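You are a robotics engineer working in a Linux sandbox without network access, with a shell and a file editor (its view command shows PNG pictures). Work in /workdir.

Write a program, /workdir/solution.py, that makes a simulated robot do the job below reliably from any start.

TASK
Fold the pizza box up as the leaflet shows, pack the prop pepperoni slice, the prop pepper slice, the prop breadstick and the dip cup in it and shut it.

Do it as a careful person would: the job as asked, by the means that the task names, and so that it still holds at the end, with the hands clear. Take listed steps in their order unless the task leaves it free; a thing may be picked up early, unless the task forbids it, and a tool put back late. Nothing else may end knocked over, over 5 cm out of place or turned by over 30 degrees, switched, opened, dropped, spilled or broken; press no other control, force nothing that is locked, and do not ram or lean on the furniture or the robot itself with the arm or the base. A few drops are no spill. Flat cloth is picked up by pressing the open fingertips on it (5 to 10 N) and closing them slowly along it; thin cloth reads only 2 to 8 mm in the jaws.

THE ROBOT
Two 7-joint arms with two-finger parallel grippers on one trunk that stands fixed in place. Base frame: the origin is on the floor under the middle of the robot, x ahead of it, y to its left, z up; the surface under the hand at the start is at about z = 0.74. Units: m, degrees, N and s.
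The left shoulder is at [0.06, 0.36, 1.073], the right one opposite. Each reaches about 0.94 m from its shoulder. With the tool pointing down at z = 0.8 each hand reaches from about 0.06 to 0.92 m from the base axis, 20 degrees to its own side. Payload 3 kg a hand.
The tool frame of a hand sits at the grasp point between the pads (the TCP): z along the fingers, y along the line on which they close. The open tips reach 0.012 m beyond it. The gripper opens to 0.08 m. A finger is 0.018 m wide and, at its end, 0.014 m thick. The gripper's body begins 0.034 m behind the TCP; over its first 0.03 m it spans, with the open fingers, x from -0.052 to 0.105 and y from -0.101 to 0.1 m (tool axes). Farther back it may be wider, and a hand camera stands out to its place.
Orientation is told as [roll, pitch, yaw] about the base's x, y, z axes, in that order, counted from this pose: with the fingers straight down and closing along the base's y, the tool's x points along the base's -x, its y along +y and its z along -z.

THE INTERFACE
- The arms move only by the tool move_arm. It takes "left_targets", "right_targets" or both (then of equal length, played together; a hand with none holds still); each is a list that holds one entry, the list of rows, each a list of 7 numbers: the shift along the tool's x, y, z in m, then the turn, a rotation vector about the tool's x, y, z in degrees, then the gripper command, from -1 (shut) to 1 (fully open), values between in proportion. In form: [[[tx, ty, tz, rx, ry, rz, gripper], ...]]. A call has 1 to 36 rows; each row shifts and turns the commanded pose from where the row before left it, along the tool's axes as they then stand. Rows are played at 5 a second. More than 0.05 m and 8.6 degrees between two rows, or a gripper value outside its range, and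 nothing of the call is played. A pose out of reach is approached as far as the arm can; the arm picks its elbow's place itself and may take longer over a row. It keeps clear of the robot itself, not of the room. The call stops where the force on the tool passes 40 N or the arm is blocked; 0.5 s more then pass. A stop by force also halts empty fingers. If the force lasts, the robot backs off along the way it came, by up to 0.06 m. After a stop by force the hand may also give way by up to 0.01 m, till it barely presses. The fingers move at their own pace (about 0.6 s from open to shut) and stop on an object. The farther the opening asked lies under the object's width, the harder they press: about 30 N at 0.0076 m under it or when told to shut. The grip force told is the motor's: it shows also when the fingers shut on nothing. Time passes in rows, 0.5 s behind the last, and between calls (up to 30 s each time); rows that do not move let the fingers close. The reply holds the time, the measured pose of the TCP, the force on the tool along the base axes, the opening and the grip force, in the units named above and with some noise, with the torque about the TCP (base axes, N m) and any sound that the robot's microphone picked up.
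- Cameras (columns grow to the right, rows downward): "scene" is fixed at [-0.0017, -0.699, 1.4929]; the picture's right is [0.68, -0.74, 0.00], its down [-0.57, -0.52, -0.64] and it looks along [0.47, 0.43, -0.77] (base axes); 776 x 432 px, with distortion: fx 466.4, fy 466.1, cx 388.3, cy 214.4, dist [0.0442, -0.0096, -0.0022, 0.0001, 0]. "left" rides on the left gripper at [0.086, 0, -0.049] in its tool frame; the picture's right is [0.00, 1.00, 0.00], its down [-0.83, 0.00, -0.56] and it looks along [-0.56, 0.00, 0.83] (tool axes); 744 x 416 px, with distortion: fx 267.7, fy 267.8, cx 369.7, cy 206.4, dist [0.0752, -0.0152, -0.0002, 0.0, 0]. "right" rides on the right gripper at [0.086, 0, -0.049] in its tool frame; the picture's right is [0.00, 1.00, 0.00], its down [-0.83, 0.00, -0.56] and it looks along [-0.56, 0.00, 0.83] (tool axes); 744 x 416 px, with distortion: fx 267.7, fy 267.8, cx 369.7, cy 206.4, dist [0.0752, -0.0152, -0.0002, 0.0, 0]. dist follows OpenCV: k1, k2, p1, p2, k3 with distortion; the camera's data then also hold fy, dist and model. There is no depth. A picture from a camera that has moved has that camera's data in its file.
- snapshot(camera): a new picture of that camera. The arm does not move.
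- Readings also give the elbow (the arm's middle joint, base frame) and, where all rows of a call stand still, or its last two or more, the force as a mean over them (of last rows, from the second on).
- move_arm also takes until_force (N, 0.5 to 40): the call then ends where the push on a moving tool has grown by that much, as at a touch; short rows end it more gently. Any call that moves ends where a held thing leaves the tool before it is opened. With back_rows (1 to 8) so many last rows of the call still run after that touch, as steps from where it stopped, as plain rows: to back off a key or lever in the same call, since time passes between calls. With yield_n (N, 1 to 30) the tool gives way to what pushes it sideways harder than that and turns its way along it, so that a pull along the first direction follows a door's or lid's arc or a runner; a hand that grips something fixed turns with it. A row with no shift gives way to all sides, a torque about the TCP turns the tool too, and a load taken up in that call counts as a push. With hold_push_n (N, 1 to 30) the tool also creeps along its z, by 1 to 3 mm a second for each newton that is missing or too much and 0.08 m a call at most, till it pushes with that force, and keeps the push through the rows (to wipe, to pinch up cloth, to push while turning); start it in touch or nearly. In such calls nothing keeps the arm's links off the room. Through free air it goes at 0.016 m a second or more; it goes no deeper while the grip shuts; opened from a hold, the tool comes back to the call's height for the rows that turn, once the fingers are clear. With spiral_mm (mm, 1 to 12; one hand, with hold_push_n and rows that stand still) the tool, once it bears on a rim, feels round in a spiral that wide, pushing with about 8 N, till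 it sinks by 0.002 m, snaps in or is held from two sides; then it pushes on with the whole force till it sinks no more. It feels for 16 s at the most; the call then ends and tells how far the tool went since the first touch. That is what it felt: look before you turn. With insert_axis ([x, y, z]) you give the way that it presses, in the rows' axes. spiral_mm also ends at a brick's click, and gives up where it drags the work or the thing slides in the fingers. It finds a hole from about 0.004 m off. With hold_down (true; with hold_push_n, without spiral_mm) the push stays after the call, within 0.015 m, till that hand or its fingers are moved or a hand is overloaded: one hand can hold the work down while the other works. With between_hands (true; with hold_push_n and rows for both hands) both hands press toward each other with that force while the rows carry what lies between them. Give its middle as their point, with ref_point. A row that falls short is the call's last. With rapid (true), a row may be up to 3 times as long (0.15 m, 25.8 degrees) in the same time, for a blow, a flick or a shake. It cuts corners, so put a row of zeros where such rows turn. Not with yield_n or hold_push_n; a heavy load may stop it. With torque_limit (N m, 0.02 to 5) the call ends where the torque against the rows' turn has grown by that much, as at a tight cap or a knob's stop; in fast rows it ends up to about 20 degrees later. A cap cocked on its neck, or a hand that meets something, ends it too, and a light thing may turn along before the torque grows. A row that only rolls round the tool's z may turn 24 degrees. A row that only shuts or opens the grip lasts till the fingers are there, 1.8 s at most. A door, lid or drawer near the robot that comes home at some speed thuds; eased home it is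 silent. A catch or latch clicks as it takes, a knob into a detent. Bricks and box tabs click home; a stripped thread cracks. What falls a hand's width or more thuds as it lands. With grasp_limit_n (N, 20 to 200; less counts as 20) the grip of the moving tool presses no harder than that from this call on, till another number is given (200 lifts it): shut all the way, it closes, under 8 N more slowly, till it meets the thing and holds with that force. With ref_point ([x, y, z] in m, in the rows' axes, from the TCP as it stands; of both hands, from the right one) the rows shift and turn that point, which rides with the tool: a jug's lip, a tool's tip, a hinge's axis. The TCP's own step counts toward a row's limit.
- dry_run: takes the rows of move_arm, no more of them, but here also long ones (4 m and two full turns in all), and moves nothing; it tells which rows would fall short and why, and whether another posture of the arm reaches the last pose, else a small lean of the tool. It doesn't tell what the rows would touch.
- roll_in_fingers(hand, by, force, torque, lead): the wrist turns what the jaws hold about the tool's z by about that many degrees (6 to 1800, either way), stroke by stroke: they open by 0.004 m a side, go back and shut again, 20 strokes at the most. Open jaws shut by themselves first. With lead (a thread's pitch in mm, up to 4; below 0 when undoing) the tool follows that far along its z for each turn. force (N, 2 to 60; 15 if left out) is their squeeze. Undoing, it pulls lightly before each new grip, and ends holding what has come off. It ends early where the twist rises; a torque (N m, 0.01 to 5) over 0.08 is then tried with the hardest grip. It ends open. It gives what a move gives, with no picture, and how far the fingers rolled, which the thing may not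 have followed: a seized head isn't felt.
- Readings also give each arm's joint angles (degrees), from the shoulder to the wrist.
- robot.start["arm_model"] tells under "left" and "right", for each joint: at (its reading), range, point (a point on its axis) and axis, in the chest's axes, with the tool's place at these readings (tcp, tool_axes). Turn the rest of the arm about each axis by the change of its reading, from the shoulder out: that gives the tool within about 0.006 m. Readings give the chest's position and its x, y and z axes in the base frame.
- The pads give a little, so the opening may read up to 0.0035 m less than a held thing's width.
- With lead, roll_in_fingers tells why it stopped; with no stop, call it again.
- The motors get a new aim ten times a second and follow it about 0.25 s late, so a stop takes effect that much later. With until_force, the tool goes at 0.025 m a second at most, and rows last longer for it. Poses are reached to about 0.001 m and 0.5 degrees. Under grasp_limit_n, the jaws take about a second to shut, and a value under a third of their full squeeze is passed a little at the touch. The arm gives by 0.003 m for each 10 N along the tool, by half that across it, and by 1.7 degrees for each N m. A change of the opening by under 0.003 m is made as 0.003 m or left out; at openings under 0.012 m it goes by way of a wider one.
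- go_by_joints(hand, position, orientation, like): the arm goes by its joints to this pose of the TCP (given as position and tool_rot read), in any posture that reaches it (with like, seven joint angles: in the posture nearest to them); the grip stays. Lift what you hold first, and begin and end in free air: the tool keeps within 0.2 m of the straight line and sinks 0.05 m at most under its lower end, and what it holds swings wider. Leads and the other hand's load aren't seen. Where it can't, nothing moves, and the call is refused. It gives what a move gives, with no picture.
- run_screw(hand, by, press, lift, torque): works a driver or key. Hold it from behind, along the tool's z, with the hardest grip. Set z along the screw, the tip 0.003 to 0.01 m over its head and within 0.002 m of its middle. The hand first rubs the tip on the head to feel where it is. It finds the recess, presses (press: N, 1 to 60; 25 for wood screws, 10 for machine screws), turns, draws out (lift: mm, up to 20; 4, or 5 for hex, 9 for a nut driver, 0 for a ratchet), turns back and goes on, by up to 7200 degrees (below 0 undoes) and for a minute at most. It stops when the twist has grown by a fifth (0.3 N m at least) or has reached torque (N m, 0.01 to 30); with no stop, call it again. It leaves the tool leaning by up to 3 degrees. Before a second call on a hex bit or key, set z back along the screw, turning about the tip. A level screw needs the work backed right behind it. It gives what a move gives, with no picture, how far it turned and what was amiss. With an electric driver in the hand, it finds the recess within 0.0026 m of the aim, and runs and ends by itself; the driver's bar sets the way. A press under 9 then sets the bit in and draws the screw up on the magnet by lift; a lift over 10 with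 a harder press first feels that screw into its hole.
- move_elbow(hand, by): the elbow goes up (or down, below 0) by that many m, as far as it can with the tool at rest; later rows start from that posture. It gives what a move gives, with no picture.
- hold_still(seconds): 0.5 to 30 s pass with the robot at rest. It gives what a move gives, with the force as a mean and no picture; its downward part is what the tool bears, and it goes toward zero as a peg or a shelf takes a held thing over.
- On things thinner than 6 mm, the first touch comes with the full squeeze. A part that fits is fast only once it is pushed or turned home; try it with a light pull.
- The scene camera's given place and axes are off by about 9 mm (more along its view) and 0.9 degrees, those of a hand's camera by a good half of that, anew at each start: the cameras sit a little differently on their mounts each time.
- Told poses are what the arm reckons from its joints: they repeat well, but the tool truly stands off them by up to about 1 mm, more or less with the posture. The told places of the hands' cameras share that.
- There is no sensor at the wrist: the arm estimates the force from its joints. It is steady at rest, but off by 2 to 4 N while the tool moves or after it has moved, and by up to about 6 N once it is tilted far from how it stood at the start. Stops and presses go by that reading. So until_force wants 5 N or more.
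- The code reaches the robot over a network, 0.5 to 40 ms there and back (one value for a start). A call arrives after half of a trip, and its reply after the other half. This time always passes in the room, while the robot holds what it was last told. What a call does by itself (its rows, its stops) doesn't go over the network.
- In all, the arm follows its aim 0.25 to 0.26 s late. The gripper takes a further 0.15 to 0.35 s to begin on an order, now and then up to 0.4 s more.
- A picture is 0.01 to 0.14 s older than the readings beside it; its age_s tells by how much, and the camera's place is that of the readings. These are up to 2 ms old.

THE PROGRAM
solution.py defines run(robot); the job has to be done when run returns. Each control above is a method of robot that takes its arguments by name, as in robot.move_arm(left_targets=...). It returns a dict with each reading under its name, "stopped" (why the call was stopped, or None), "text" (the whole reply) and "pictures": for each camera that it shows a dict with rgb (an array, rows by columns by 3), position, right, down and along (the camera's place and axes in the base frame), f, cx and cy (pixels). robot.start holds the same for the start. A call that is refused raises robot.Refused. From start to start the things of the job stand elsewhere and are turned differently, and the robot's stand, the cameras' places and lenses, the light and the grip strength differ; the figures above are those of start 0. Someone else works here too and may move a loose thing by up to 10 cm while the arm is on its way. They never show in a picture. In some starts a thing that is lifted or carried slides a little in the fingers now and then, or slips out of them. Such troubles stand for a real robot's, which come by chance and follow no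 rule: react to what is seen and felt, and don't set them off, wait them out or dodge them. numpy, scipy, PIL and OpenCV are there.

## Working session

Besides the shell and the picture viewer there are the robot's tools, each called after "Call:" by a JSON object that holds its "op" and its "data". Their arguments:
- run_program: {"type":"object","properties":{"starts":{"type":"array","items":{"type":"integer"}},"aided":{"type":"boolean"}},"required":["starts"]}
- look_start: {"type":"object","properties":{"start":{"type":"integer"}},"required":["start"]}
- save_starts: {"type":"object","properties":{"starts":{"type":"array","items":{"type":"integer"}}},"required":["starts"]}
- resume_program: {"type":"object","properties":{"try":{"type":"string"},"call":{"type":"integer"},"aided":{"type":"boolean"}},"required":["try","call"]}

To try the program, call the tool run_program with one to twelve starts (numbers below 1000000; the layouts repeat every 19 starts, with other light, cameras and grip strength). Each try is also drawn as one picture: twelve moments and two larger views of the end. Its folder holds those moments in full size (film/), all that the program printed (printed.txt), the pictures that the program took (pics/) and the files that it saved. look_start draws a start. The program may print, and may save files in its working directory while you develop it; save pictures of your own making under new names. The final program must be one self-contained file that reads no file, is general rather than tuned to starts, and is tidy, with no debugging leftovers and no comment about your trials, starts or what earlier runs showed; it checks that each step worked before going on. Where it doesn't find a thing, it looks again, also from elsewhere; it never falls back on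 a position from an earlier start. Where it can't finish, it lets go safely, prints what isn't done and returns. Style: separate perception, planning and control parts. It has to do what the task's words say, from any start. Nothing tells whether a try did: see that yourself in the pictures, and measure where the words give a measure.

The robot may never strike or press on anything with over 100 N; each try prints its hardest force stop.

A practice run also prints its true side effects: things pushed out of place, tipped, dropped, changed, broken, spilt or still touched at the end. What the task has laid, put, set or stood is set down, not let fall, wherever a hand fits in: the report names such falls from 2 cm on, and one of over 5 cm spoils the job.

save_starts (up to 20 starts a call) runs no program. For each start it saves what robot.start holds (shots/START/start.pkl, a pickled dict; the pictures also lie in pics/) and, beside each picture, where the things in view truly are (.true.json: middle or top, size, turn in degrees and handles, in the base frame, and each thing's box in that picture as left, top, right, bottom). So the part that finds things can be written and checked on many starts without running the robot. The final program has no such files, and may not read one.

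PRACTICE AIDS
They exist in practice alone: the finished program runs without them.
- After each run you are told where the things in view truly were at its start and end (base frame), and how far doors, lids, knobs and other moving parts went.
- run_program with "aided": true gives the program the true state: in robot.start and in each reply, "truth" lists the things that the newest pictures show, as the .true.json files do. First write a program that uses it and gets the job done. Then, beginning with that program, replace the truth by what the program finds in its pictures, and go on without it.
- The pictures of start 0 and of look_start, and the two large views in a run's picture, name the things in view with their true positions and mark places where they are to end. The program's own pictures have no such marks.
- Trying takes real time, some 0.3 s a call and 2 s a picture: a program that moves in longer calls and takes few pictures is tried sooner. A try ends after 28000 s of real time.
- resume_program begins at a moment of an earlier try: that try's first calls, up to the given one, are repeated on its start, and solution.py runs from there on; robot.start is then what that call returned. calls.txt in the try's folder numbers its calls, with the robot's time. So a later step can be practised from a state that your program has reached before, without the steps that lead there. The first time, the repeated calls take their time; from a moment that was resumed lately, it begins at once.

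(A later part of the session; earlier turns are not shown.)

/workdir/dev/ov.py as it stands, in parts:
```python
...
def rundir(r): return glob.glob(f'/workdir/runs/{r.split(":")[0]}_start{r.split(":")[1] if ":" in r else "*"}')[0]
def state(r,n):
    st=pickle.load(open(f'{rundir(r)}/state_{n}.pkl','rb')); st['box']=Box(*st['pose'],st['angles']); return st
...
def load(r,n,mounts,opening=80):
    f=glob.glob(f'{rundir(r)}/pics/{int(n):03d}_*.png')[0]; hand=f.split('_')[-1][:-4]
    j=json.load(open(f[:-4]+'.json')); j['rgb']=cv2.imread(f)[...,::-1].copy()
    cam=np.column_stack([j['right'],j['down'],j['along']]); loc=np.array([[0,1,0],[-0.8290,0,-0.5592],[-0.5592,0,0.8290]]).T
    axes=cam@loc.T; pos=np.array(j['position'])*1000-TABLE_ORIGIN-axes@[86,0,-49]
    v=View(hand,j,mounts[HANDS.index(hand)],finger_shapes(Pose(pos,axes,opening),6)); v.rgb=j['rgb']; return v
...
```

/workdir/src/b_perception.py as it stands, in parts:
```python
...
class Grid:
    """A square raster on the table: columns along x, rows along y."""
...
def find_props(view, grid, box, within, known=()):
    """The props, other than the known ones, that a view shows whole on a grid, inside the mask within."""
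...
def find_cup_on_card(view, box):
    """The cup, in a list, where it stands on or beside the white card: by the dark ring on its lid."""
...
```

```bash
cd /workdir; cat src/a_model.py; cat dev/t_ring.py
```

```text
"""Fold a flat pizza box as its leaflet shows, pack four props in it and shut it.

Lengths are in mm, angles in degrees and forces in N. The table frame is the robot's base
frame lifted to the table top. The box frame sits under the middle of the box's bottom:
v points from the lid to the front wall, u away from the robot once the box is at its
working place, z up.

Parts: geometry and models, perception, planning, control, the job.
"""
from collections import namedtuple

import cv2
import numpy as np
from scipy.optimize import least_squares
from scipy.spatial.transform import Rotation


class Setback(Exception):
    """A step did not go as planned; it may be tried again after a new look."""


class Unfinished(Exception):
    """The job cannot be taken any further."""


# ======================================================================================
# Geometry and models
# ======================================================================================

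X, Y, Z = np.eye(3)
TABLE_ORIGIN = np.array([0.0, 0.0, 740.0])
HANDS = ('left', 'right')


def sind(angle):
    return np.sin(np.radians(angle))


def cosd(angle):
    return np.cos(np.radians(angle))


def wrap(angle, period=360):
    return (angle + period / 2) % period - period / 2


def unit(vector):
    vector = np.asarray(vector, float)
    return vector / np.linalg.norm(vector, axis=-1, keepdims=True)


def turn(axis, angle):
    """Matrix of a turn about an axis."""
    return cv2.Rodrigues(unit(axis) * np.radians(angle))[0]


def heading(angle):
    return np.array([cosd(angle), sind(angle), 0.0])


def raised(points, z):
    """Points of the plane, put at the height z."""
    points = np.asarray(points, float)
    return np.concatenate([points, np.full(points.shape[:-1] + (1,), z)], -1)


CARD = 2.8              # thickness; the creases turn about its middle
SIDE_U = 91.5           # crease of a side wall
END_V = 96.5            # creases of the front wall and the back wall
EAR_V = 93.2            # crease of an ear
WALL = 51.2             # height of a wall
ROLL = 6.7              # strip on top of the doubled front wall
WING_U, WING = 86.9, 42.4
FLAP_V, FLAP = -331.0, 43.0
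BLANK_MIDDLE = np.array([0.0, -88.0, 0.0])

Panel = namedtuple('Panel', 'parent crease outward outline')


def make_panels():
    """The panels of the blank, parents first, with their convex outlines as they lie flat."""
    def mirrored(half):
        return half + [(-u, v) for u, v in half[::-1]]

    panels = {}

    def add(name, parent, crease, outward, outline):
        outline = np.array(outline, float)
        if cv2.contourArea(np.float32(outline), oriented=True) < 0:
            outline = outline[::-1]
        panels[name] = Panel(parent, raised(crease, CARD / 2), outward, outline)

    add('bottom', None, (0, 0), None, mirrored([(SIDE_U, -END_V), (SIDE_U, END_V)]))
    add('front wall', 'bottom', (0, END_V), Y, mirrored([(92.5, END_V), (92.5, 147.7)]))
    add('wall top', 'front wall', (0, 147.7), Y, mirrored([(89, 147.7), (89, 154.4)]))
    add('inner wall', 'wall top', (0, 154.4), Y, mirrored([(88.7, 154.4), (86.3, 202)]))
    add('back wall', 'bottom', (0, -END_V), -Y, mirrored([(92.5, -147.5), (92.5, -END_V)]))
    add('lid', 'back wall', (0, -147.5), -Y, mirrored([(WING_U, FLAP_V), (WING_U, -147.5)]))
    add('flap', 'lid', (0, FLAP_V), -Y, mirrored([(71, FLAP_V - FLAP), (82, FLAP_V)]))
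    for side, s in (('near', -1), ('far', 1)):
        edge = SIDE_U + WALL
        add(f'{side} wall', 'bottom', (s * SIDE_U, 0), s * X,
            [(s * u, v) for u, v in ((SIDE_U, -EAR_V), (edge, -EAR_V), (edge, EAR_V), (SIDE_U, EAR_V))])
        for end, e in (('back', -1), ('front', 1)):
            add(f'{side} {end} ear', f'{side} wall', (0, e * EAR_V), e * Y,
                [(s * u, e * v) for u, v in ((95, EAR_V), (140.5, EAR_V), (140.5, 132), (130.5, 152.3), (95, 152.3))])
        add(f'{side} wing', 'lid', (s * WING_U, 0), s * X,
            [(s * u, v) for u, v in ((WING_U, -325), (WING_U + WING, -308), (WING_U + WING, -203),
                                     (122, -184.5), (112, -170.5), (100, -160), (WING_U, -154))])
    return panels


PANELS = make_panels()
CREASES = [name for name in PANELS if PANELS[name].parent]


def hangs_on(name, ancestor):
    return name is not None and (name == ancestor or hangs_on(PANELS[name].parent, ancestor))


class Box:
    """Where the box lies, and how far each crease is folded (0 is flat)."""

    def __init__(self, x, y, yaw, angles=None):
        self.pose = np.array([x, y, yaw], float)
        self.origin = np.array([x, y, 0.0])
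        self.axes = turn(Z, yaw)
        self.angles = dict(angles or dict.fromkeys(CREASES, 0.0))

    def moved_to(self, pose):
        return Box(*pose, self.angles)

    def folded(self, angles):
        return Box(*self.pose, {**self.angles, **angles})

    def to_table(self, points):
        return np.asarray(points, float) @ self.axes.T + self.origin

    def from_table(self, points):
        return (np.asarray(points, float) - self.origin) @ self.axes

    def holds(self, prop):
        """Does the prop lie inside the tray?"""
        return np.all(np.abs(self.from_table(raised(prop.pose[:2], 0))[:2]) < [SIDE_U - 10, END_V - 10])

    def frames(self):
        """For each panel, the turn and shift that take its flat shape to where it is now."""
        frames = {'bottom': (self.axes, self.origin)}
        for name in CREASES:
            panel = PANELS[name]
            axes, origin = frames[panel.parent]
            fold = turn(np.cross(panel.outward, Z), self.angles[name])
            frames[name] = (axes @ fold, origin + axes @ (panel.crease - fold @ panel.crease))
        return frames

    def corners(self):
        """The corners of each panel in the table frame."""
        return [raised(PANELS[name].outline, CARD / 2) @ axes.T + origin
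                for name, (axes, origin) in self.frames().items()]


def rounded_slab(width, length, layers):
    """Hull points of a solid made of rounded rectangles: (height, inset, corner radius) each."""
    points = []
    for z, inset, radius in layers:
        for angle in np.arange(7.5, 360, 15):
            way = heading(angle)
            half = np.array([width / 2, length / 2, 0]) - (inset + radius) * (X + Y)
            points.append(np.sign(way) * half + radius * way + z * Z)
    return np.array(points)


# grip: how far over the prop's underside the fingertips take it; slot: its place in the box
Kind = namedtuple('Kind', 'width length hull grip slot')
SLICE_HULL = rounded_slab(54, 73.5, [(0, 0, 6), (15, 0, 6)])
KINDS = {
    'pepperoni slice': Kind(54, 74, SLICE_HULL, 7.5, (-34, -41)),
    'pepper slice': Kind(54, 74, SLICE_HULL, 7.5, (-34, 39)),
    'breadstick': Kind(26, 90, rounded_slab(26, 90, [(2, 5, 8), (10, 0, 13), (19, 5, 8)]), 7, (40, -32)),
    'dip cup': Kind(46, 46, rounded_slab(46, 46, [(0, 5, 18), (26, 0, 23)]), 12, (38, 48)),
}

# pose: x, y and the heading of the prop's short side; misfit: how far its outline is off; z: what it stands on
Prop = namedtuple('Prop', 'kind pose misfit z', defaults=(0.0, 0.0))


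def prop_hull(prop):
    return KINDS[prop.kind].hull @ turn(Z, prop.pose[2]).T + raised(prop.pose[:2], prop.z)


# A hand's pose. opening None leaves the fingers as they are.
Pose = namedtuple('Pose', 'position axes opening')
DOWN = np.diag([-1.0, 1.0, -1.0])
TIP = 12.0              # the fingertips beyond the TCP
FINGER = 14.5           # thickness of a fingertip
CORNER = 4.0            # radius of its corners
OPEN = 80.0
SHOULDERS = {'left': np.array([60, 360, 333.0]), 'right': np.array([60, -360, 333.0])}
YAW_MIDDLE, YAW_PLAY = {'left': -68, 'right': 68}, 150
HAND_BODY = np.array([(x, y, z) for z in (-34, -95) for x, y in
                      [(x, y) for x in (-32, 32) for y in (-102, -50, 50, 102)]
                      + [(x, y) for x in (-52, 105) for y in (-30, 30)]], float)


def finger_shapes(pose, margin=0.0):
    """The corners of both fingers of a hand."""
    profile = ((-margin, TIP + margin), (FINGER + margin, TIP + margin), (-margin, -34), (26 + margin, -34))
    return [np.array([(x, side * (pose.opening / 2 + y), z) for x in (-9 - margin, 9 + margin) for y, z in profile])
            @ pose.axes.T + pose.position for side in (-1, 1)]


def hand_axes(yaw, lean=0.0, toward=Y):
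    """Axes of a hand that points down with this yaw, its wrist leaning toward a level direction."""
    return turn(np.cross(Z, toward), lean) @ turn(Z, yaw) @ DOWN


def hand_yaw(hand, axes):
    """The yaw of a hand, counted within the range of its wrist."""
    m = axes @ DOWN
    yaw = np.degrees(np.arctan2(m[1, 0] - m[0, 1], m[0, 0] + m[1, 1]))
    return YAW_MIDDLE[hand] + wrap(yaw - YAW_MIDDLE[hand])
import sys,time; sys.path.insert(0,'/workdir/dev')
from ov import *
from multiprocessing import Pool
cv2.setNumThreads(1)
VAR=[(20,2.5,2,0),(20,3.5,2,0),(20,3.5,2.5,0),(19.5,3.5,2.5,0),(19,3.5,3,0),(20,3.5,2.5,1),(19.5,3.5,2.5,1),(19.5,3.5,3,1)]
def score(view,box,R,a,b,mode):
    grid = Grid(box.origin, 130, 1.0)
    pixels = view.project(raised(grid.points, CUP_TOP + CARD))
    red = view.sample(view.red, pixels) * view.sample(view.usable, pixels)
    c=[]
    for way in BEARINGS.T[::8]:
        i,r,o=(cv2.warpAffine(red, np.column_stack([np.eye(2), -x * way]), grid.shape) for x in (R-a,R,R+b))
        c.append((np.minimum(i,o)-r)/(i+20) if mode==0 else np.minimum(i-r,(i+o)/2-r)/(i+20))
    s=np.sort(c,0)[3]; return s,grid
def one(k):
    out=[]; r=f'080:{k}'; d=rundir(r); log=pickle.load(open(d+'/truth.pkl','rb'))
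    sts=sorted(int(f.split('_')[-1][:-4]) for f in glob.glob(d+'/state_*.pkl'))
    pics=sorted(int(f.split('/')[-1].split('_')[0]) for f in glob.glob(d+'/pics/*.png'))[3:]
    T={}; fp=np.zeros(len(VAR))
    for (n,cam,truth,w),p in zip(log,pics):
        for t in truth:
            if t['name']=='dip cup': cup=np.array(t['centre'])*1000-TABLE_ORIGIN
        if n<sts[2]: continue
        st=state(r,max(s for s in sts if s<=n)); box=st['box']
        if st['step']>7: break
        if n%3 and st['step']<7: continue
        v=load(r,p,st['mounts'],w[cam+'_gripper_width']*1000)
        inn=box.holds(Prop('dip cup',cup)); res=[]
        if inn and cup[2]>20 or cam!='left': continue
        for j,var in enumerate(VAR):
            s,g=score(v,box,*var); near=np.linalg.norm(g.points-cup[:2],axis=2)<8
            fp[j]=max(fp[j],s[~near].max()); res.append(s[near].max() if near.any() else 0)
        if inn: out.append(f'{k} z{v.position[2]:.0f} '+' '.join(f'{x:.3f}' for x in res))
    out.append(f'{k} false '+' '.join(f'{x:.3f}' for x in fp)); return out
for o in Pool(7).map(one,(4,5,6,7,11,12,13)): print('\n'.join(o))
```

```bash
cd /workdir
ls runs/084_start18/*.pkl; python - <<'E'
import sys; sys.path.insert(0,'dev')
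from ov import *
r='084:18'
d=rundir(r)
sts=sorted(int(f.split('_')[-1][:-4]) for f in glob.glob(d+'/state_*.pkl'))
st=state(r,sts[-1]); print(sts,st.keys(),st['props'],st['packed'])
ims=[]
for n in (902,905,921,928):
    v=load(r,n,st['mounts']); print(n,v.position,find_cup_on_card(v,st['box']), find_props(v,Grid(st['box'].origin,200,1.2),st['box'],True))
    ims.append(v.rgb[...,::-1])
cv2.imwrite('v/a.png',np.vstack([np.hstack(ims[:2]),np.hstack(ims[2:])]))
E
grep -n "^ *9[0-2][0-9]" runs/084_start18/calls.txt | cut -c1-150
```

```text
runs/084_start18/state_124.pkl
runs/084_start18/state_172.pkl
runs/084_start18/state_219.pkl
runs/084_start18/state_26.pkl
runs/084_start18/state_266.pkl
runs/084_start18/state_313.pkl
runs/084_start18/state_34.pkl
runs/084_start18/state_398.pkl
runs/084_start18/state_417.pkl
runs/084_start18/state_467.pkl
runs/084_start18/state_517.pkl
runs/084_start18/state_564.pkl
runs/084_start18/state_59.pkl
runs/084_start18/state_599.pkl
runs/084_start18/state_627.pkl
runs/084_start18/state_656.pkl
runs/084_start18/state_687.pkl
runs/084_start18/state_719.pkl
runs/084_start18/state_752.pkl
runs/084_start18/state_783.pkl
runs/084_start18/state_813.pkl
runs/084_start18/state_82.pkl
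runs/084_start18/state_846.pkl
runs/084_start18/state_875.pkl
runs/084_start18/table.pkl
runs/084_start18/truth.pkl
[26, 34, 59, 82, 124, 172, 219, 266, 313, 398, 417, 467, 517, 564, 599, 627, 656, 687, 719, 752, 783, 813, 846, 875] dict_keys(['n', 'ang', 'mounts', 'pose', 'angles', 'props', 'packed', 'clicks', 'step', 'box']) {'pepper slice': ('pepper slice', array([456.3, 133.9, 181.7]), np.float64(0.5900428306934115), np.float64(2.8)), 'pepperoni slice': ('pepperoni slice', array([460.6,  50.9,   2. ]), np.float64(0.48647259944601895), np.float64(2.8)), 'dip cup': ('dip cup', array([525.5, 144.5,   2.4]), 0.0, 2.8), 'breadstick': ('breadstick', array([531.5,  65.2,   3.6]), np.float64(0.8927164387292987), np.float64(2.8))} {'pepper slice', 'breadstick', 'pepperoni slice'}
902 [715.7 148.8 188.8] [] []
905 [701.2 140.7 100.1] [] []
921 [522.9 229.8 188.8] [] [Prop(kind='breadstick', pose=array([531.5,  65.2,   3.3]), misfit=np.float64(0.9193161248176883), z=np.float64(2.8))]
928 [318.5 228.1 285.9] [] [Prop(kind='breadstick', pose=array([531.4,  65.2,   3.8]), misfit=np.float64(0.7962913733123008), z=np.float64(2.8))]
900:900 922.9 s go_by_joints
901:901 922.9 s dry_run
902:902 923.0 s snapshot
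903:903 923.0 s snapshot
904:904 923.8 s move_arm
905:905 923.8 s dry_run
906:906 924.7 s move_arm
907:907 924.8 s dry_run
908:908 927.7 s move_arm
909:909 927.7 s dry_run
910:910 929.1 s go_by_joints
911:911 929.2 s dry_run
912:912 929.2 s snapshot
913:913 929.3 s snapshot
914:914 930.9 s move_arm
915:915 930.9 s dry_run
916:916 932.3 s move_arm
917:917 932.3 s dry_run
918:918 937.5 s move_arm
919:919 937.5 s dry_run
920:920 937.5 s snapshot
921:921 937.6 s snapshot
922:922 938.3 s move_arm
923:923 938.4 s dry_run
924:924 939.5 s move_arm
925:925 939.5 s dry_run
926:926 942.2 s move_arm
927:927 942.3 s dry_run
928:928 942.3 s snapshot
929:929 942.4 s snapshot
```

View /workdir/v/a.png

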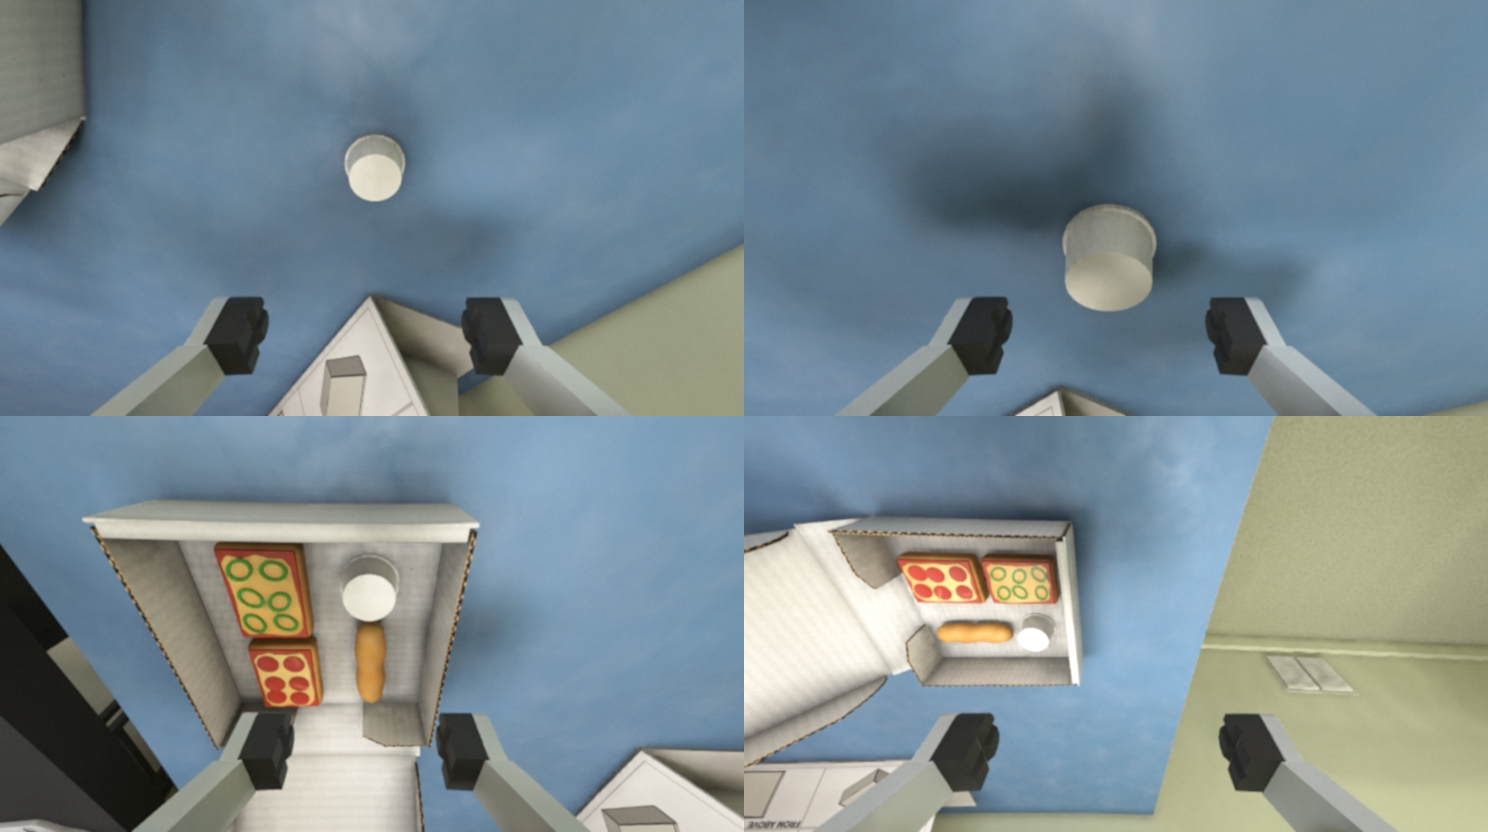

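```bash
cd /workdir; cat src/d_control.py
```

```text
# ======================================================================================
# Control
# ======================================================================================

class Arms:
    """Moves the hands along paths of poses, and keeps their readings."""

    def __init__(self, robot):
        self.robot, self.reading = robot, robot.start
        self.command = {hand: self.measured(hand) for hand in HANDS}
        self.mounts = np.zeros((len(HANDS), 6))
        self.clicks = 0

    def measured(self, hand):
        axes = Rotation.from_euler('xyz', self.reading[f'{hand}_tool_rot'], degrees=True).as_matrix() @ DOWN
        return Pose(np.array(self.reading[f'{hand}_position']) * 1000 - TABLE_ORIGIN, axes,
                    self.reading[f'{hand}_gripper_width'] * 1000)

    def support(self, hand):
        """The upward force on a hand."""
        return self.reading[f'{hand}_force'][2]

    def sync(self, hand):
        """Count the next moves from where the hand is measured to be. For free air only."""
        self.command[hand] = self.measured(hand)._replace(opening=self.command[hand].opening)

    def view(self, hand):
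        picture = self.robot.snapshot(camera=hand)['pictures'][hand]
        return View(hand, picture, self.mounts[HANDS.index(hand)], finger_shapes(self.measured(hand), 6))

    def rows(self, hand, path, step, swing):
        """The rows that take a hand along a path, and the pose in which they leave it."""
        at, rows, path = self.command[hand], [], list(path)
        while path:
            goal = path.pop(0)
            if goal.opening is None:
                goal = goal._replace(opening=at.opening)
            yaws = hand_yaw(hand, at.axes), hand_yaw(hand, goal.axes)
            if abs(yaws[0] - yaws[1]) > 120:
                path.insert(0, goal)
                goal = Pose((at.position + goal.position) / 2, hand_axes(np.mean(yaws)), goal.opening)
            shift = goal.position - at.position
            spin = Rotation.from_matrix(at.axes.T @ goal.axes).as_rotvec(degrees=True)
            count = max(1, int(np.ceil(max(np.linalg.norm(shift) / step, np.linalg.norm(spin) / swing) - 1e-6)))
            for done in range(count):
                axes = at.axes @ Rotation.from_rotvec(spin * done / count, degrees=True).as_matrix()
                rows.append([*(shift @ axes / count / 1000), *(spin / count), np.clip(goal.opening / 40 - 1, -1, 1)])
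            at = goal
        return rows, at

    def move_both(self, paths, step=45.0, swing=8.0, **options):
        """Play a path for each hand named; raises Setback where a hand is stopped or falls short."""
        plans = {hand: self.rows(hand, path, step, swing) for hand, path in paths.items()}
        length = max(len(rows) for rows, _ in plans.values())
        for rows, _ in plans.values():
            rows += [[0.0] * 6 + rows[-1][6:]] * (length - len(rows))
        for first in range(0, length, 36):
            targets = {f'{hand}_targets': [np.array(rows[first:first + 36]).tolist()]
                       for hand, (rows, _) in plans.items()}
            try:
                self.take(self.robot.move_arm(**targets, **options))
            except self.robot.Refused as refusal:
                self.halt({})
                raise Setback(f'a move was refused: {refusal}') from refusal
            if self.reading['stopped'] or 'out of reach' in self.reading['text']:
                self.halt({hand: (rows[first][6] + 1) * 40 for hand, (rows, _) in plans.items()})
                raise Setback(self.reading['stopped'] or 'a pose was out of reach')
        self.command.update({hand: end for hand, (_, end) in plans.items()})

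    def halt(self, openings):
        for hand in HANDS:
            self.command[hand] = self.measured(hand)._replace(opening=openings.get(hand, self.command[hand].opening))

    def take(self, reading):
        self.reading = reading
        self.clicks += sum(line.count('click') for line in reading['text'].splitlines() if 'heard' in line)

    def move(self, hand, path, step=45.0, swing=8.0, **options):
        self.move_both({hand: path}, step, swing, **options)

    def touch(self, hand, path, step, force=6):
        """Follow a path until the hand meets something."""
        try:
            self.move(hand, path, step, until_force=force)
        except Setback:
            if not self.reading['stopped'] or self.lost_load():
                raise

    def knead(self, hand, pose):
        """Ease the fingers to a pose on card that gives way, which the robot may take for a lost load."""
        try:
            self.move(hand, [pose] * 3, 6, 5)
        except Setback:
            if not self.lost_load():
                raise

    def lost_load(self):
        return 'left the tool' in str(self.reading['stopped'])

    def swing(self, hand, pose):
        """Go to an upright pose by the joints, in a plain posture. For free air only."""
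        try:
            self.take(self.robot.go_by_joints(
                hand=hand, position=((pose.position + TABLE_ORIGIN) / 1000).tolist(),
                orientation=Rotation.from_matrix(pose.axes @ DOWN).as_euler('xyz', degrees=True).tolist(),
                like=plain_posture(hand, pose)))
        except self.robot.Refused:
            pass
        self.sync(hand)

    def is_twisted(self, hand):
        """Have the upper arm and the forearm rolled out of the plain posture, as they do by and by?"""
        joints = self.reading[f'{hand}_joint angles']
        return max(abs(joints[2]), abs(joints[4])) > 20

    def grip(self, hand, opening, rows=4, **options):
        """Set the fingers with the hand at rest; returns the opening they reach."""
        self.move(hand, [self.command[hand]._replace(opening=opening)] * rows, **options)
        return self.measured(hand).opening

    def wait(self, seconds):
        self.take(self.robot.hold_still(seconds=seconds))

    def lift(self, hand, height=HOVER):
        """Take the load off a hand and raise it straight up."""
        self.move(hand, [shifted(self.measured(hand), 4 * Z)._replace(opening=None),
                         hovering(self.command[hand], height)])


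CREASE_SET = 10         # seconds for which a fold is held, so that the crease takes it
FIRM, GENTLE = 200, 20  # limits of the grip


class Hands:
    """The things the hands can do. Each starts and ends with the hands above the work."""

    def __init__(self, arms):
        self.arms, self.table = arms, None
        self.pressing = {}      # by hand: the shift that takes it off the panel it bends
        self.holding = {}       # by hand: the opening that lets go of the wall it grips
        self.laden = {}         # by hand: the grasp with which it took the prop it carries

    # --- Getting about

    def go(self, poses, box):
        """Bring both hands to poses of their own: first up, then apart, then over."""
        arms, apart = self.arms, {}
        poses = {hand: at_ease(hand, pose) for hand, pose in poses.items()}
        for hand, goal in poses.items():
            at, out = hovering(arms.command[hand]), OUTWARD[hand] * box.axes[:, 1]
            further = max(0, (goal.position - at.position) @ out)
            apart[hand] = [at] + [at_ease(hand, upright(hand, shifted(at, by * out)))
                                  for by in (min(further, 100), further)]
        try:
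            for stage in (slice(0, 1), slice(1, 3)):
                arms.move_both({hand: path[stage] for hand, path in apart.items()})
            arms.move_both({hand: [goal, goal] for hand, goal in poses.items()})
            astray = [hand for hand in poses if arms.is_twisted(hand)]
        except Setback:
            self.back_off()
            astray = poses
        for hand in astray:
            arms.swing(hand, poses[hand])

    def line_up(self, box, poses):
        """Turn each hand to the yaw of its pose well out on its own side of it, at hovering height."""
        beside = {}
        for hand, pose in poses.items():
            v = OUTWARD[hand] * box.from_table(pose.position)[1]
            out = max(120, (140 if hand == 'left' else 260) - v) * OUTWARD[hand] * box.axes[:, 1]
            beside[hand] = [at_ease(hand, upright(hand, shifted(hovering(pose, 150), out)))]
        self.arms.move_both(beside)

    def make_way(self, hand, path):
        """Take the other hand out to its own side if this one's path comes near it."""
        other = HANDS[1 - HANDS.index(hand)]
        y = self.arms.command[other].position[1]
        if min(OUTWARD[other] * (y - pose.position[1]) for pose in path) < 350:
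            self.arms.move(other, [Pose(np.array([400, OUTWARD[other] * 540, 300]), hand_axes(0), None)])

    def hover(self, hand, pose, box):
        """Go above a pose, leaning only at the last, and make sure that the box has not moved meanwhile."""
        above = hovering(pose)
        way = self.arms.command[hand].position - above.position
        near = shifted(above, way * 100 / max(100, np.linalg.norm(way)))
        self.arms.move(hand, [upright(hand, near), above, above])
        seen, share = fit_box([self.arms.view(hand)], box, reaches=(6, 4, 2))
        if share < 0.35 or np.linalg.norm((seen.pose - box.pose) * [1, 1, 3]) > 6:
            raise Setback('the box is not where it was seen')

    def back_off(self):
        """After a setback: set down or let go what is held, and draw the hands out."""
        for action in (self.ease_off, self.put_back, self.let_go, self.draw_out):
            for hand in HANDS:
                try:
                    action(hand)
                except Setback:
                    self.arms.wait(1)

    def ease_off(self, hand):
        if hand in self.pressing:
            self.arms.move(hand, [shifted(self.arms.command[hand], self.pressing.pop(hand))], 8)

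    def put_back(self, hand):
        if hand in self.laden:
            pose = self.laden[hand].pose
            self.carry(hand, [hovering(p, 75)._replace(opening=None) for p in (self.arms.command[hand], pose)])
            self.set_down(hand, pose._replace(opening=None), pose.opening)

    def let_go(self, hand):
        if hand in self.holding:
            self.arms.grip(hand, self.holding.pop(hand), grasp_limit_n=FIRM)

    def draw_out(self, hand):
        at = self.arms.measured(hand)._replace(opening=None)
        out = shifted(at, -50 * at.axes[:, 2])
        above = standoff(hovering(out), self.table) if self.table else hovering(out)
        self.arms.move(hand, [shifted(at, 3 * Z), out, hovering(out), above], 20)
        if OUTWARD[hand] * above.position[1] < 300:
            self.arms.move(hand, [shifted(above, 120 * OUTWARD[hand] * Y)])

    # --- Moving the box

    def push(self, hand, path, box):
        """Push the flat blank along, with the fingertips just clear of the table."""
        arms, start = self.arms, path[0]
        self.make_way(hand, path)
        arms.move(hand, [standoff(hovering(start), self.table)])
        self.hover(hand, start, box)
        arms.move(hand, [shifted(start, 20 * Z), shifted(start, 8 * Z)])
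        arms.sync(hand)
        arms.touch(hand, [shifted(start, 3 * Z), shifted(start, -2.5 * Z)], 1)
        level = max(-0.3, arms.measured(hand).position[2] - start.position[2])
        if level > 2.3:
            raise Setback('the fingers came down on something')
        arms.move(hand, [shifted(start, (level + 2.5) * Z)])
        arms.sync(hand)
        arms.move(hand, [shifted(pose, (level + 1.3) * Z) for pose in path], 8, 3)
        back = shifted(path[-1], 5 * unit(path[-2].position - path[-1].position) + 3 * Z)
        arms.move(hand, [back, hovering(back), standoff(hovering(back), self.table)])

    def take_wall(self, box, name):
        """Grip a standing wall; returns the hand and its pose."""
        hand, pose = 'right' if name == 'near wall' else 'left', wall_grip(box, name)
        over = shifted(pose, -4.5 * box.axes[:, 0] * (name == 'near wall'))._replace(opening=32)
        self.hover(hand, over, box)
        self.holding[hand] = 32
        self.arms.move(hand, [over] + [pose._replace(opening=0)] * 5, grasp_limit_n=FIRM)
        return hand, pose

    def drag(self, box, name, goal):
        """Slide the box to a new pose by one of its walls."""
        hand, _ = self.take_wall(box, name)
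        poses = [wall_grip(box.moved_to(box.pose + share * (goal - box.pose)), name) for share in (0.5, 1)]
        self.arms.move(hand, poses, 20, 3)
        self.let_go(hand)
        self.arms.lift(hand)

    # --- Folding

    def pin(self, box, pin, against=np.zeros(3), force=27.0):
        """Press the card on the table, braced against a push that will come along against."""
        arms, hand, pose = self.arms, pin.hand, pin_pose(box, pin)
        self.hover(hand, pose, box)
        arms.move(hand, [shifted(pose, 10 * Z)])
        arms.sync(hand)
        down = 0.3 * unit((SHOULDERS[hand] - pose.position) * [1, 1, 0]) - Z
        arms.move(hand, [shifted(pose, 3 * Z), pose] + [shifted(pose, 10 * down)] * 2, 4)
        pressed = shifted(pose, (10 + np.clip((force - arms.support(hand)) / 2, -3, 7)) * down)
        arms.move(hand, [pressed, shifted(pressed, -2.5 * box.axes @ against)], 1.3)
        if arms.support(hand) < force / 2:
            raise Setback('the card is not pinned')

    def pry(self, hand, crease, bite):
        """Feel for the table and the panel's edge, and lift the edge so that it stays off the table."""
        arms, edge = self.arms, crease.fold.height
        arms.move(hand, [crease.pad(edge + 8, 8)])
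        arms.sync(hand)
        arms.move(hand, [crease.pad(edge + 6, z) for z in (3, 1, -1.2)])
        level = crease.pad_offset(arms.measured(hand), edge, 0)[1]
        if level > 2.3:
            raise Setback('the finger came down on the card')
        crease.move_by(0, level)
        for more in (0, 0.3, 0.8):
            arms.move(hand, [crease.pad(edge + s, -0.2) for s in (6, 4, 2, 1, 0, -1, -2, -3)])
            crease.move_by(crease.pad_offset(arms.measured(hand), edge, 0)[0] + 0.2, 0)
            up, away = crease.prying(bite + more)
            arms.move(hand, up)
            if np.linalg.norm(arms.measured(hand).position - up[-1].position) > 3:
                arms.wait(3)
                arms.move(hand, away + [crease.back(edge + 12, 30)._replace(opening=None)])
                arms.grip(hand, 0)
                return
            arms.move(hand, away + [crease.pad(edge + 8, 4)])
        raise Setback('the edge slips off the finger')

    def fold(self, box, name, more_bite, more_bend):
        """Lift a panel off the table if it lies flat, and bend it far enough to stay up.

        The right wrist works under the left forearm, so it goes down first and comes up last.
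        """
        arms, fold, crease = self.arms, FOLDS[name], Crease(box, name)
        hand, bite, angle = fold.hand, fold.bite + more_bite, box.angles[name]
        ready = crease.pad(fold.height + 8, 20) if angle < 12 else crease.back(fold.height + 12, 30)
        self.line_up(box, {hand: ready, fold.pin.hand: pin_pose(box, fold.pin)})
        if hand == 'right':
            self.hover(hand, ready, box)
            arms.move(hand, [ready])
        self.pin(box, fold.pin, -crease.outward)
        if hand == 'left':
            arms.move(hand, [hovering(ready)])
            arms.move(hand, [ready], 20)
        self.pressing[hand] = 25 * box.axes @ crease.outward
        if angle < 12:
            self.pry(hand, crease, bite)
        over, away = crease.bending(np.clip(angle - 4, 8, 60), bite - 1.5, fold.peak + more_bend)
        arms.move(hand, over)
        arms.wait(CREASE_SET)
        arms.move(hand, away)
        del self.pressing[hand]
        for hand in HANDS:
            arms.lift(hand)

    def fold_ears(self, box, end, names, more_bend):
        """Sweep the ears of one end in, far enough to stay across the tray."""
        arms, (hand, pin), peak = self.arms, EAR_HANDS[end], EAR_PEAK + more_bend
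        self.line_up(box, {hand: ear_pose(box, names[0], 0, 18), pin.hand: pin_pose(box, pin)})
        self.pin(box, pin, force=25)
        for name in names:
            arms.move(hand, [ear_pose(box, name, 0, 18, rise) for rise in (HOVER - 15, 15, 0)])
            arms.sync(hand)
            for angles in np.split(np.linspace(0, peak, 21), 3):
                arms.move(hand, [ear_pose(box, name, angle) for angle in angles])
            arms.wait(CREASE_SET)
            arms.move(hand, [ear_pose(box, name, angle) for angle in np.linspace(peak, 80, 8)[1:]]
                      + [ear_pose(box, name, 80, 6, rise) for rise in (0, 0, HOVER - 15)])
        arms.lift(pin.hand)

    def fold_front(self, box, state):
        """Take the front wall on from its state (flat, curled or rolled) until its tabs are home."""
        arms = self.arms
        self.line_up(box, {'left': front_back(box, 115, HOVER, 0), 'right': wall_grip(box, 'near wall')})
        _, grip = self.take_wall(box, 'near wall')
        over, down = front_rolling(box)
        if state == 'flat':
            self.raise_front(box, grip)
            for pose in over:
                arms.move('left', [pose], 6, 5)
        elif state == 'curled':
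            path = front_righting(box)
            arms.move('left', path[:2])
            arms.move('left', path[2:] + [front_pad(box, 99, 37, 30, 52)], 6, 5)
        else:
            down = [astride_front(box, 18, 32)]
            arms.move('left', [astride_front(box, z, 32) for z in (HOVER, 60)])
        self.holding['left'] = 32
        for pose in down:
            arms.knead('left', pose)
        self.click_front(box)
        self.let_go('right')
        arms.lift('right')

    def raise_front(self, box, grip):
        """Tip the tray by the right hand's grip, get the left under the inner wall and stand the wall up."""
        arms = self.arms
        arms.move('right', [pitched(box, grip, -END_V, angle) for angle in (3, 6, 9, 11, 13)])
        arms.move('left', [front_back(box, v, z, 25) for v, z in ((235, 110), (222, 34), (187, 34))])
        arms.move('right', [pitched(box, grip, -END_V, angle) for angle in (11, 9, 7, 5, 3, 1.5, 0)])
        up, opening = front_raising(box)
        arms.move('left', up, 10)
        arms.move('left', opening)

    def click_front(self, box):
        """Pinch the doubled wall, slide down it, which draws the tabs into their slots, and press its top."""
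        arms = self.arms
        for z in (15, 18, 21, 24):
            arms.knead('left', astride_front(box, z, 0, 92.5))
            arms.wait(1.5)
            if z > 15 and arms.measured('left').opening < 11:
                break
        else:
            raise Setback('the inner wall does not come to the front wall')
        arms.grip('left', 0, grasp_limit_n=GENTLE)
        pinch, clicks = arms.command['left'], arms.clicks
        for depth in range(3, 22, 3):
            arms.move('left', [shifted(pinch, -depth * Z)] * 2, 1)
            if arms.clicks > clicks + 1 or arms.support('left') > 27:
                break
        arms.move('left', [shifted(arms.measured('left'), -Z)._replace(opening=None)])
        self.let_go('left')
        arms.move('left', [astride_front(box, 80)] + [astride_front(box, z, 0, 90) for z in (80, 80, 80, 60)])
        arms.sync('left')
        arms.move('left', [astride_front(box, 46, v=90)] * 2, 1.5)
        arms.lift('left')

    def raise_lid(self, box):
        """Tip the box forward to get a hand under the lid, stand the lid up and ease it back."""
        arms = self.arms
        arms.move('right', [behind_lid(box, -400, 150, 55)])
        _, grip = self.take_wall(box, 'front wall')
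        arms.move('left', [pitched(box, grip, 98, -angle) for angle in (3, 6, 9, 12, 15, 17)])
        arms.move('right', [behind_lid(box, v, z, 55) for v, z in ((-380, 130), (-350, 62), (-300, 62))])
        arms.move('left', [pitched(box, grip, 98, -angle) for angle in (12, 9, 6, 3, 1, 0)])
        arms.move('right', [lid_pose(box, *p) for p in (
            (25, 160, 55), (35, 160, 55), (45, 160, 50), (55, 160, 42), (65, 160, 35), (75, 155, 28),
            (90, 155, 20), (100, 150, 15), (110, 150, 10), (118, 150, 5))], 15)
        arms.wait(CREASE_SET)
        arms.move('right', [lid_pose(box, total, 150, lean) for total, lean in (
            (100, 15), (90, 20), (70, 30), (50, 45), (40, 50))], 20)
        arms.move('right', [behind_lid(box, -340, 150, 50), behind_lid(box, -380, 230, 20)])
        self.let_go('left')
        arms.lift('left')

    def shut_lid(self, box):
        """One hand brings the lid over; the other blocks the box, then steers the flap in."""
        def pusher(total, reach=45):
            return lid_pose(box, total, reach, np.clip(175 - total, 5, 50), 7)

        arms = self.arms
        self.hover('left', before_front(box, 120, 90), box)
        arms.move('left', [before_front(box, v, z) for v, z in ((120, 90), (108, 48), (99.5, 46))])
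        arms.move('right', [behind_lid(box, -380, 230, 20), behind_lid(box, -340, 150, 50), pusher(40, 150)])
        arms.move('right', [pusher(*p) for p in ((50, 150), (70, 140), (90, 120), (100, 100), (110, 80),
                                                 (120, 60), (130, 45))], 15)
        arms.move('right', [pusher(total) for total in (140, 146, 152, 158, 161)], 3)
        arms.move('left', [before_front(box, v, z) for v, z in ((112, 52), (112, 90), (78, 90))], 8)
        for total, v, z in ((164, 79, 80), (167, 80, 71), (170, 82, 69), (173, 85, 69)):
            arms.move_both({'right': [pusher(total)], 'left': [before_front(box, v, z)]}, 5)
        arms.move('left', [before_front(box, 115, 75), before_front(box, 170, 75)])
        for total in (178, 184, 188):
            arms.move('right', [pusher(total)], 2)
        arms.wait(CREASE_SET)
        arms.move('right', [pusher(178), pusher(170), behind_lid(box, -100, 200, 0)], 15)

    # --- Moving the props

    def pick_up(self, prop, grasp, height):
        """Take a prop from above it and lift it so far."""
        arms, hand, pose = self.arms, grasp.hand, grasp.pose
        arms.move(hand, [drawn_back(pose)] + [shifted(pose, (30 + 15 * prop.z) * Z)] * 2)
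        if filled_share(arms.view(hand), prop) < 0.85:
            raise Setback('the prop is not where it was seen')
        arms.sync(hand)
        arms.move(hand, [pose], 6, until_force=9)
        self.holding[hand] = pose.opening
        if abs(arms.grip(hand, 0, 8, grasp_limit_n=GENTLE) - grasp.width + 2) > 6:
            raise Setback('the fingers did not close on the prop')
        del self.holding[hand]
        self.laden[hand] = grasp
        self.carry(hand, [shifted(pose, height * Z)._replace(opening=None)])

    def carry(self, hand, path, step=20):
        """Move with a prop; in short steps, only until it meets something."""
        arms = self.arms
        try:
            if step < 10:
                arms.touch(hand, path, step, 7)
            else:
                arms.move(hand, path, step, 6)
        finally:
            if arms.lost_load() or arms.measured(hand).opening < self.laden[hand].width - 10:
                self.holding[hand] = min(OPEN, self.laden.pop(hand).width + 6)
        if hand not in self.laden:
            raise Setback('the prop slipped out')

    def set_down(self, hand, pose, opening):
        """Lower the held prop until it stands, and let go."""
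        arms = self.arms
        arms.sync(hand)
        self.carry(hand, [shifted(pose, 6 * Z), shifted(pose, -0.7 * Z)], 5)
        if arms.measured(hand).position[2] > pose.position[2] + 12:
            raise Setback('the prop met something on its way down')
        del self.laden[hand]
        arms.grip(hand, opening, 5)
        arms.move(hand, [hovering(arms.command[hand], 70), hovering(arms.command[hand])], 25, grasp_limit_n=FIRM)
```

```bash
cd /workdir; . dev/f.sh; cat dev/f.sh; f 18 790 800 084; grep -h "left the tool" runs/08[04]_start*/looks.txt | cut -c1-75,150-260
```

```text
# f START A B [RUN]
f(){ awk -v a=$2 -v b=$3 '$1>=a && $1<=b' /workdir/runs/${4:-080}_start$1/trace.txt | sed 's/ J\[[^]]*\] \[[^]]*\]//; s/ r \[[^]]*\] F\(\[[^]]*\]\) w[0-9.]*/ R\1/; s/ t=[0-9]* / /; s/  */ /g; s/pizza box/box/' | cut -c1-150; }
g(){ awk -v a=$2 -v b=$3 '$1>=a && $1<=b' /workdir/runs/${4:-080}_start$1/trace.txt | sed 's/ J\[[^]]*\] \[[^]]*\]//; s/ l \[[^]]*\] F\(\[[^]]*\]\) w[0-9.]*/ L\1/; s/ t=[0-9]* / /; s/  */ /g; s/pizza box/box/' | cut -c1-150; }
792 pick_up:1531 l [736.3 28.3 24.5] F[1. 0.3 1.6] w70.0 R[-2. 0.1 1.8] 
794 pick_up:1533 l [736.2 28.3 24.2] F[0.9 0.4 1.5] w44.5 R[-2. 0. 1.8] 
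796 carry:1546 l [737. 28.8 88.7] F[1.4 0.1 0.4] w36.1 R[-2.2 0.7 2.1] dip cup[813 49 14 -68] stopped in row 4 (left hand): the held thing left the to
798 let_go:1299 l [737. 28.8 88.6] F[1.4 0. 0.4] w51.8 R[-2.2 0.8 2.1] dip cup[813 49 13 -90] 
800 draw_out:1305 l [736.8 28.8 142.3] F[ 1.3 0.4 -2.1] w51.8 R[-2.2 0.7 2.1] 
   SETBACK 53 set_down:1481 t=42 l [314.  223.7  34.2] F[1.3 1.  0.5] w36.8] [ -5 -33 0 165 1 48 25] pepperoni[313 224  11 175] stopped in row 5 (left hand): the held thing left the tool
   SETBACK 668 carry:1469 t=712 l [674.9 182.7  85.2] F[-1.1  0.4 -0.1] w48 [ 11 -30 0 154 0 56 10] pepperoni[676 185  11  16] stopped in row 4 (left hand): the held thing left the tool;
   SETBACK 50 carry:1469 t=38 l [586.1 248.   53.5] F[-1.4  0.2 -0.4] w45.2] [-20 -30 9 162 6 46 -26] pepper sl[586 206  11   6] stopped in row 9 (left hand): the held thing left the too
   SETBACK 1259 carry:1469 t=1204 l [800.7 221.9  77.1] F[-1.4  0.1  1.3] w94] [ 11 -30 0 154 0 55 9] pepper sl[798 221  11  -7] stopped in row 4 (left hand): the held thing left the too
   SETBACK 936 carry:1546 t=940 l [650.7 109.3  83.5] F[ 0.3 -1.7 -1.2] w1223] [ 11 -30 0 154 0 56 9] breadstic[666 160  11  86] stopped in row 10 (left hand): the held thing left the to
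   SETBACK 702 carry:1546 t=748 l [725.2 -28.2  85.6] F[ 0.7  0.7 -0.4] w5.] [ -6 -29 -21 150 -12 58 -18] breadstic[739 -69  11 142] stopped in row 6 (left hand): the held thing left the
   SETBACK 796 carry:1546 t=834 l [737.   28.8  88.7] F[1.4 0.1 0.4] w36.1 [ -8 -28 -19 150 -11 57 -19] dip cup[813  49  14 -68] stopped in row 4 (left hand): the held thing left the too
   SETBACK 67 carry:1546 t=55 l [489.4 118.3  54.2] F[ 0.9  1.1 -0.2] w29.879] [ -6 1 -8 132 0 47 -12] pepperoni[495  78  11 -31] stopped in row 7 (left hand): the held thing left the to
   SETBACK 715 carry:1546 t=766 l [673.1 151.4  86.6] F[ 0.  -0.6 -1.8] w505] [ 11 -30 0 154 0 56 10] pepperoni[ 676  157   11 -154] stopped in row 4 (left hand): the held thing left the
   SETBACK 89 carry:1546 t=83 l [595.6  31.7  54.3] F[ 1.3 -0.5 -0.8] w49.5 [-24 -16 -11 151 -5 45 -34] pepperoni[593  37  11 160] stopped in row 2 (left hand): the held thing left the t
```

```bash
cd /workdir; for s in 16 21 33 29; do echo == $s; grep -B1 -A1 SETBACK runs/084_start$s/looks.txt | cut -c1-330 | grep -v "^--"; done
```

```text
== 16
#179 t161  q0.91 [519.9 -85.9 -16.4] err[ 1.2 -0.9 -0.1] 
   SETBACK 182 hover:1273 t=168 l [477.6  72.4 240. ] F[-0.9 -0.5 -0.8] w80.1 r [ 299.9 -318.5  143.4] F[-0.5  0.2  0.6] w0.0 J[ 33 0 2 133 0 46 18] [-49 -98 86 174 85 103 -26] right hand out of reach, approached as far as the arm can: row 3 (row 3: joint 2, 4 at its end (1 is at the shoulder); short by 0.001 m and 4.0 degrees)
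#199 t178  q0.92 [519.6 -86.  -16.4] err[ 1. -1. -0.] 
#709 t705  q0.93 [494.1  93.2   0.8] err[ 1.4 -1.4 -0.1] NW=94/95
   SETBACK 727 pry:1366 t=722 l [ 594.  -125.7   17.1] F[-4.2  0.2  4.7] w79.5 r [ 451.  -169.6   16.2] F[-4.3 -1.4 26.9] w79.8 J[ 37 53 4 89 20 31 -65] [ 36 26 -14 149 -33 -4 56] 
#746 t736  q0.94 [494.2  93.1   0.9] err[ 1.5 -1.4 -0.1] 
   SETBACK 764 pry:1366 t=753 l [ 593.6 -126.6   17.2] F[-2.6  0.1  5.3] w79.8 r [ 451.3 -168.9   16.1] F[-2.3 -0.7 27.7] w80.1 J[ 40 53 2 88 23 32 -67] [ 37 26 -14 150 -30 -5 53] 
#783 t766  q0.94 [494.   92.9   0.8] err[ 1.4 -1.5 -0.2] 
#923 t926  q0.94 [490.7  90.9   1.5] err[ 1.5 -1.4 -0.2] 
   SETBACK 936 carry:1546 t=940 l [650.7 109.3  83.5] F[ 0.3 -1.7 -1.2] w12.0 r [ 420.9 -291.4  292.5] F[-1.   0.   0.2] w80.1 J[ 4 38 20 106 -19 40 23] [ 11 -30 0 154 0 56 9] breadstic[666 160  11  86] stopped in row 10 (left hand): the held thing left the tool; the commanded pose is now the measured one
#957 t954  q0.95 [490.7  90.7   1.5] err[ 1.5 -1.6 -0.2] 
== 21
#267 t244  q0.85 [ 504.5 -112.3   -0.8] err[0.7 0.4 0.1] FS=87/87 FBE=-12/-12 FFE=-12/-12
   SETBACK 295 fold_ears:1420 t=280 l [459.   -0.9  23. ] F[ 1.6 -0.5  0.3] w0.0 r [ 502.8 -265.7   15. ] F[-3.8  0.9 11.8] w69.9 J[ 13 35 24 132 -12 8 43] [ 8 26 3 144 -7 11 18] pizza box[ 507 -121    2  179] NFE=81 NS=89 stopped in row 7 (right hand): the force on the tool passed its limit at 40 N (the readings are from after 
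#314 t294  q0.85 [ 507.9 -120.9   -1.2] err[0.7 0.5 0.1] NFE=46/46 FFE=88/88
#398 t396  q0.79 [ 507.4 -120.6   -1.1] err[0.9 0.8 0.2] NBE=85/88 FBE=88/89
   SETBACK 456 click_front:1465 t=444 l [509.1 -29.   35.9] F[-0.4  1.1 -1.5] w13.9 r [ 415.1 -177.    34.1] F[ 0.4 -0.5  2.3] w2.6 J[ 44 36 -3 116 5 28 36] [ 29 18 -1 154 2 8 -63] In=98 Top=74 
#477 t458  q0.76 [ 511.1 -112.2   -2.3] err[0.3 0.7 0.3] Fr=52/52 Top=68/56 In=108/54 NS=73/85
  filled #949 dip cup 0.13
   SETBACK 947 pick_up:1527 t=936 l [473.1 274.4  54. ] F[ 1.4 -1.1  2.2] w69.9 r [ 422.3 -289.3  292. ] F[ 0.  -0.2  0.3] w79.5 J[ 20 16 -7 151 7 14 -55] [ 28 -30 -16 154 -10 56 17] dip cup[527 242  13  48] 
#965 t946  q0.93 [490.6  93.2   1.8] err[ 0.5  0.3 -0. ] 
== 33
#459 t478  q0.92 [459.7 -55.4   0.4] err[-1.5 -0.1 -0.2] NBE=89/90 FBE=86/87
   SETBACK 517 click_front:1465 t=529 l [459.4  37.2  36.1] F[ 1.6 -0.1  0. ] w13.5 r [ 368.3 -114.4   35.8] F[0.1 0.8 2.6] w2.7 J[ 61 29 -19 132 26 22 20] [ 42 17 -2 155 6 7 -57] 
#540 t547  q0.85 [458.9 -62.6  -0.1] err[-1.1  0.  -0.2] Fr=53/52 Top=66/56 In=108/57
== 29
  park pepper sl [461.5  43.  164.8]->[746. 252.]
   SETBACK 89 carry:1546 t=83 l [595.6  31.7  54.3] F[ 1.3 -0.5 -0.8] w49.5 r [ 396.9 -595.9  240.3] F[1.8 0.7 0.1] w79.9 J[ 14 39 18 108 -20 35 -74] [-24 -16 -11 151 -5 45 -34] pepperoni[593  37  11 160] stopped in row 2 (left hand): the held thing left the tool; the commanded pose is now the measured one
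#106 t95  q0.96 [ 467.5 -333.     2.1] err[-0.1  1.7  0.1] 
#391 t394  q0.92 [433.2 -25.3   3.3] err[-0.   1.1  0.2] NFE=88/88 FFE=88/88
   SETBACK 415 fold_ears:1417 t=428 l [424.5 125.8  16.2] F[1.9 0.3 1.6] w70.0 r [ 320.9 -172.4   84.9] F[-0.9  1.7 -1.5] w0.0 J[ 35 24 -2 147 3 8 34] [-27 -2 60 172 -20 5 49] stopped in row 6 (right hand): the arm was blocked (arm near the robot's body); the commanded pose is now the measured one
#436 t444  q0.92 [433.2 -25.5   3.4] err[-0.   1.1  0.2] FBE=87/89
```

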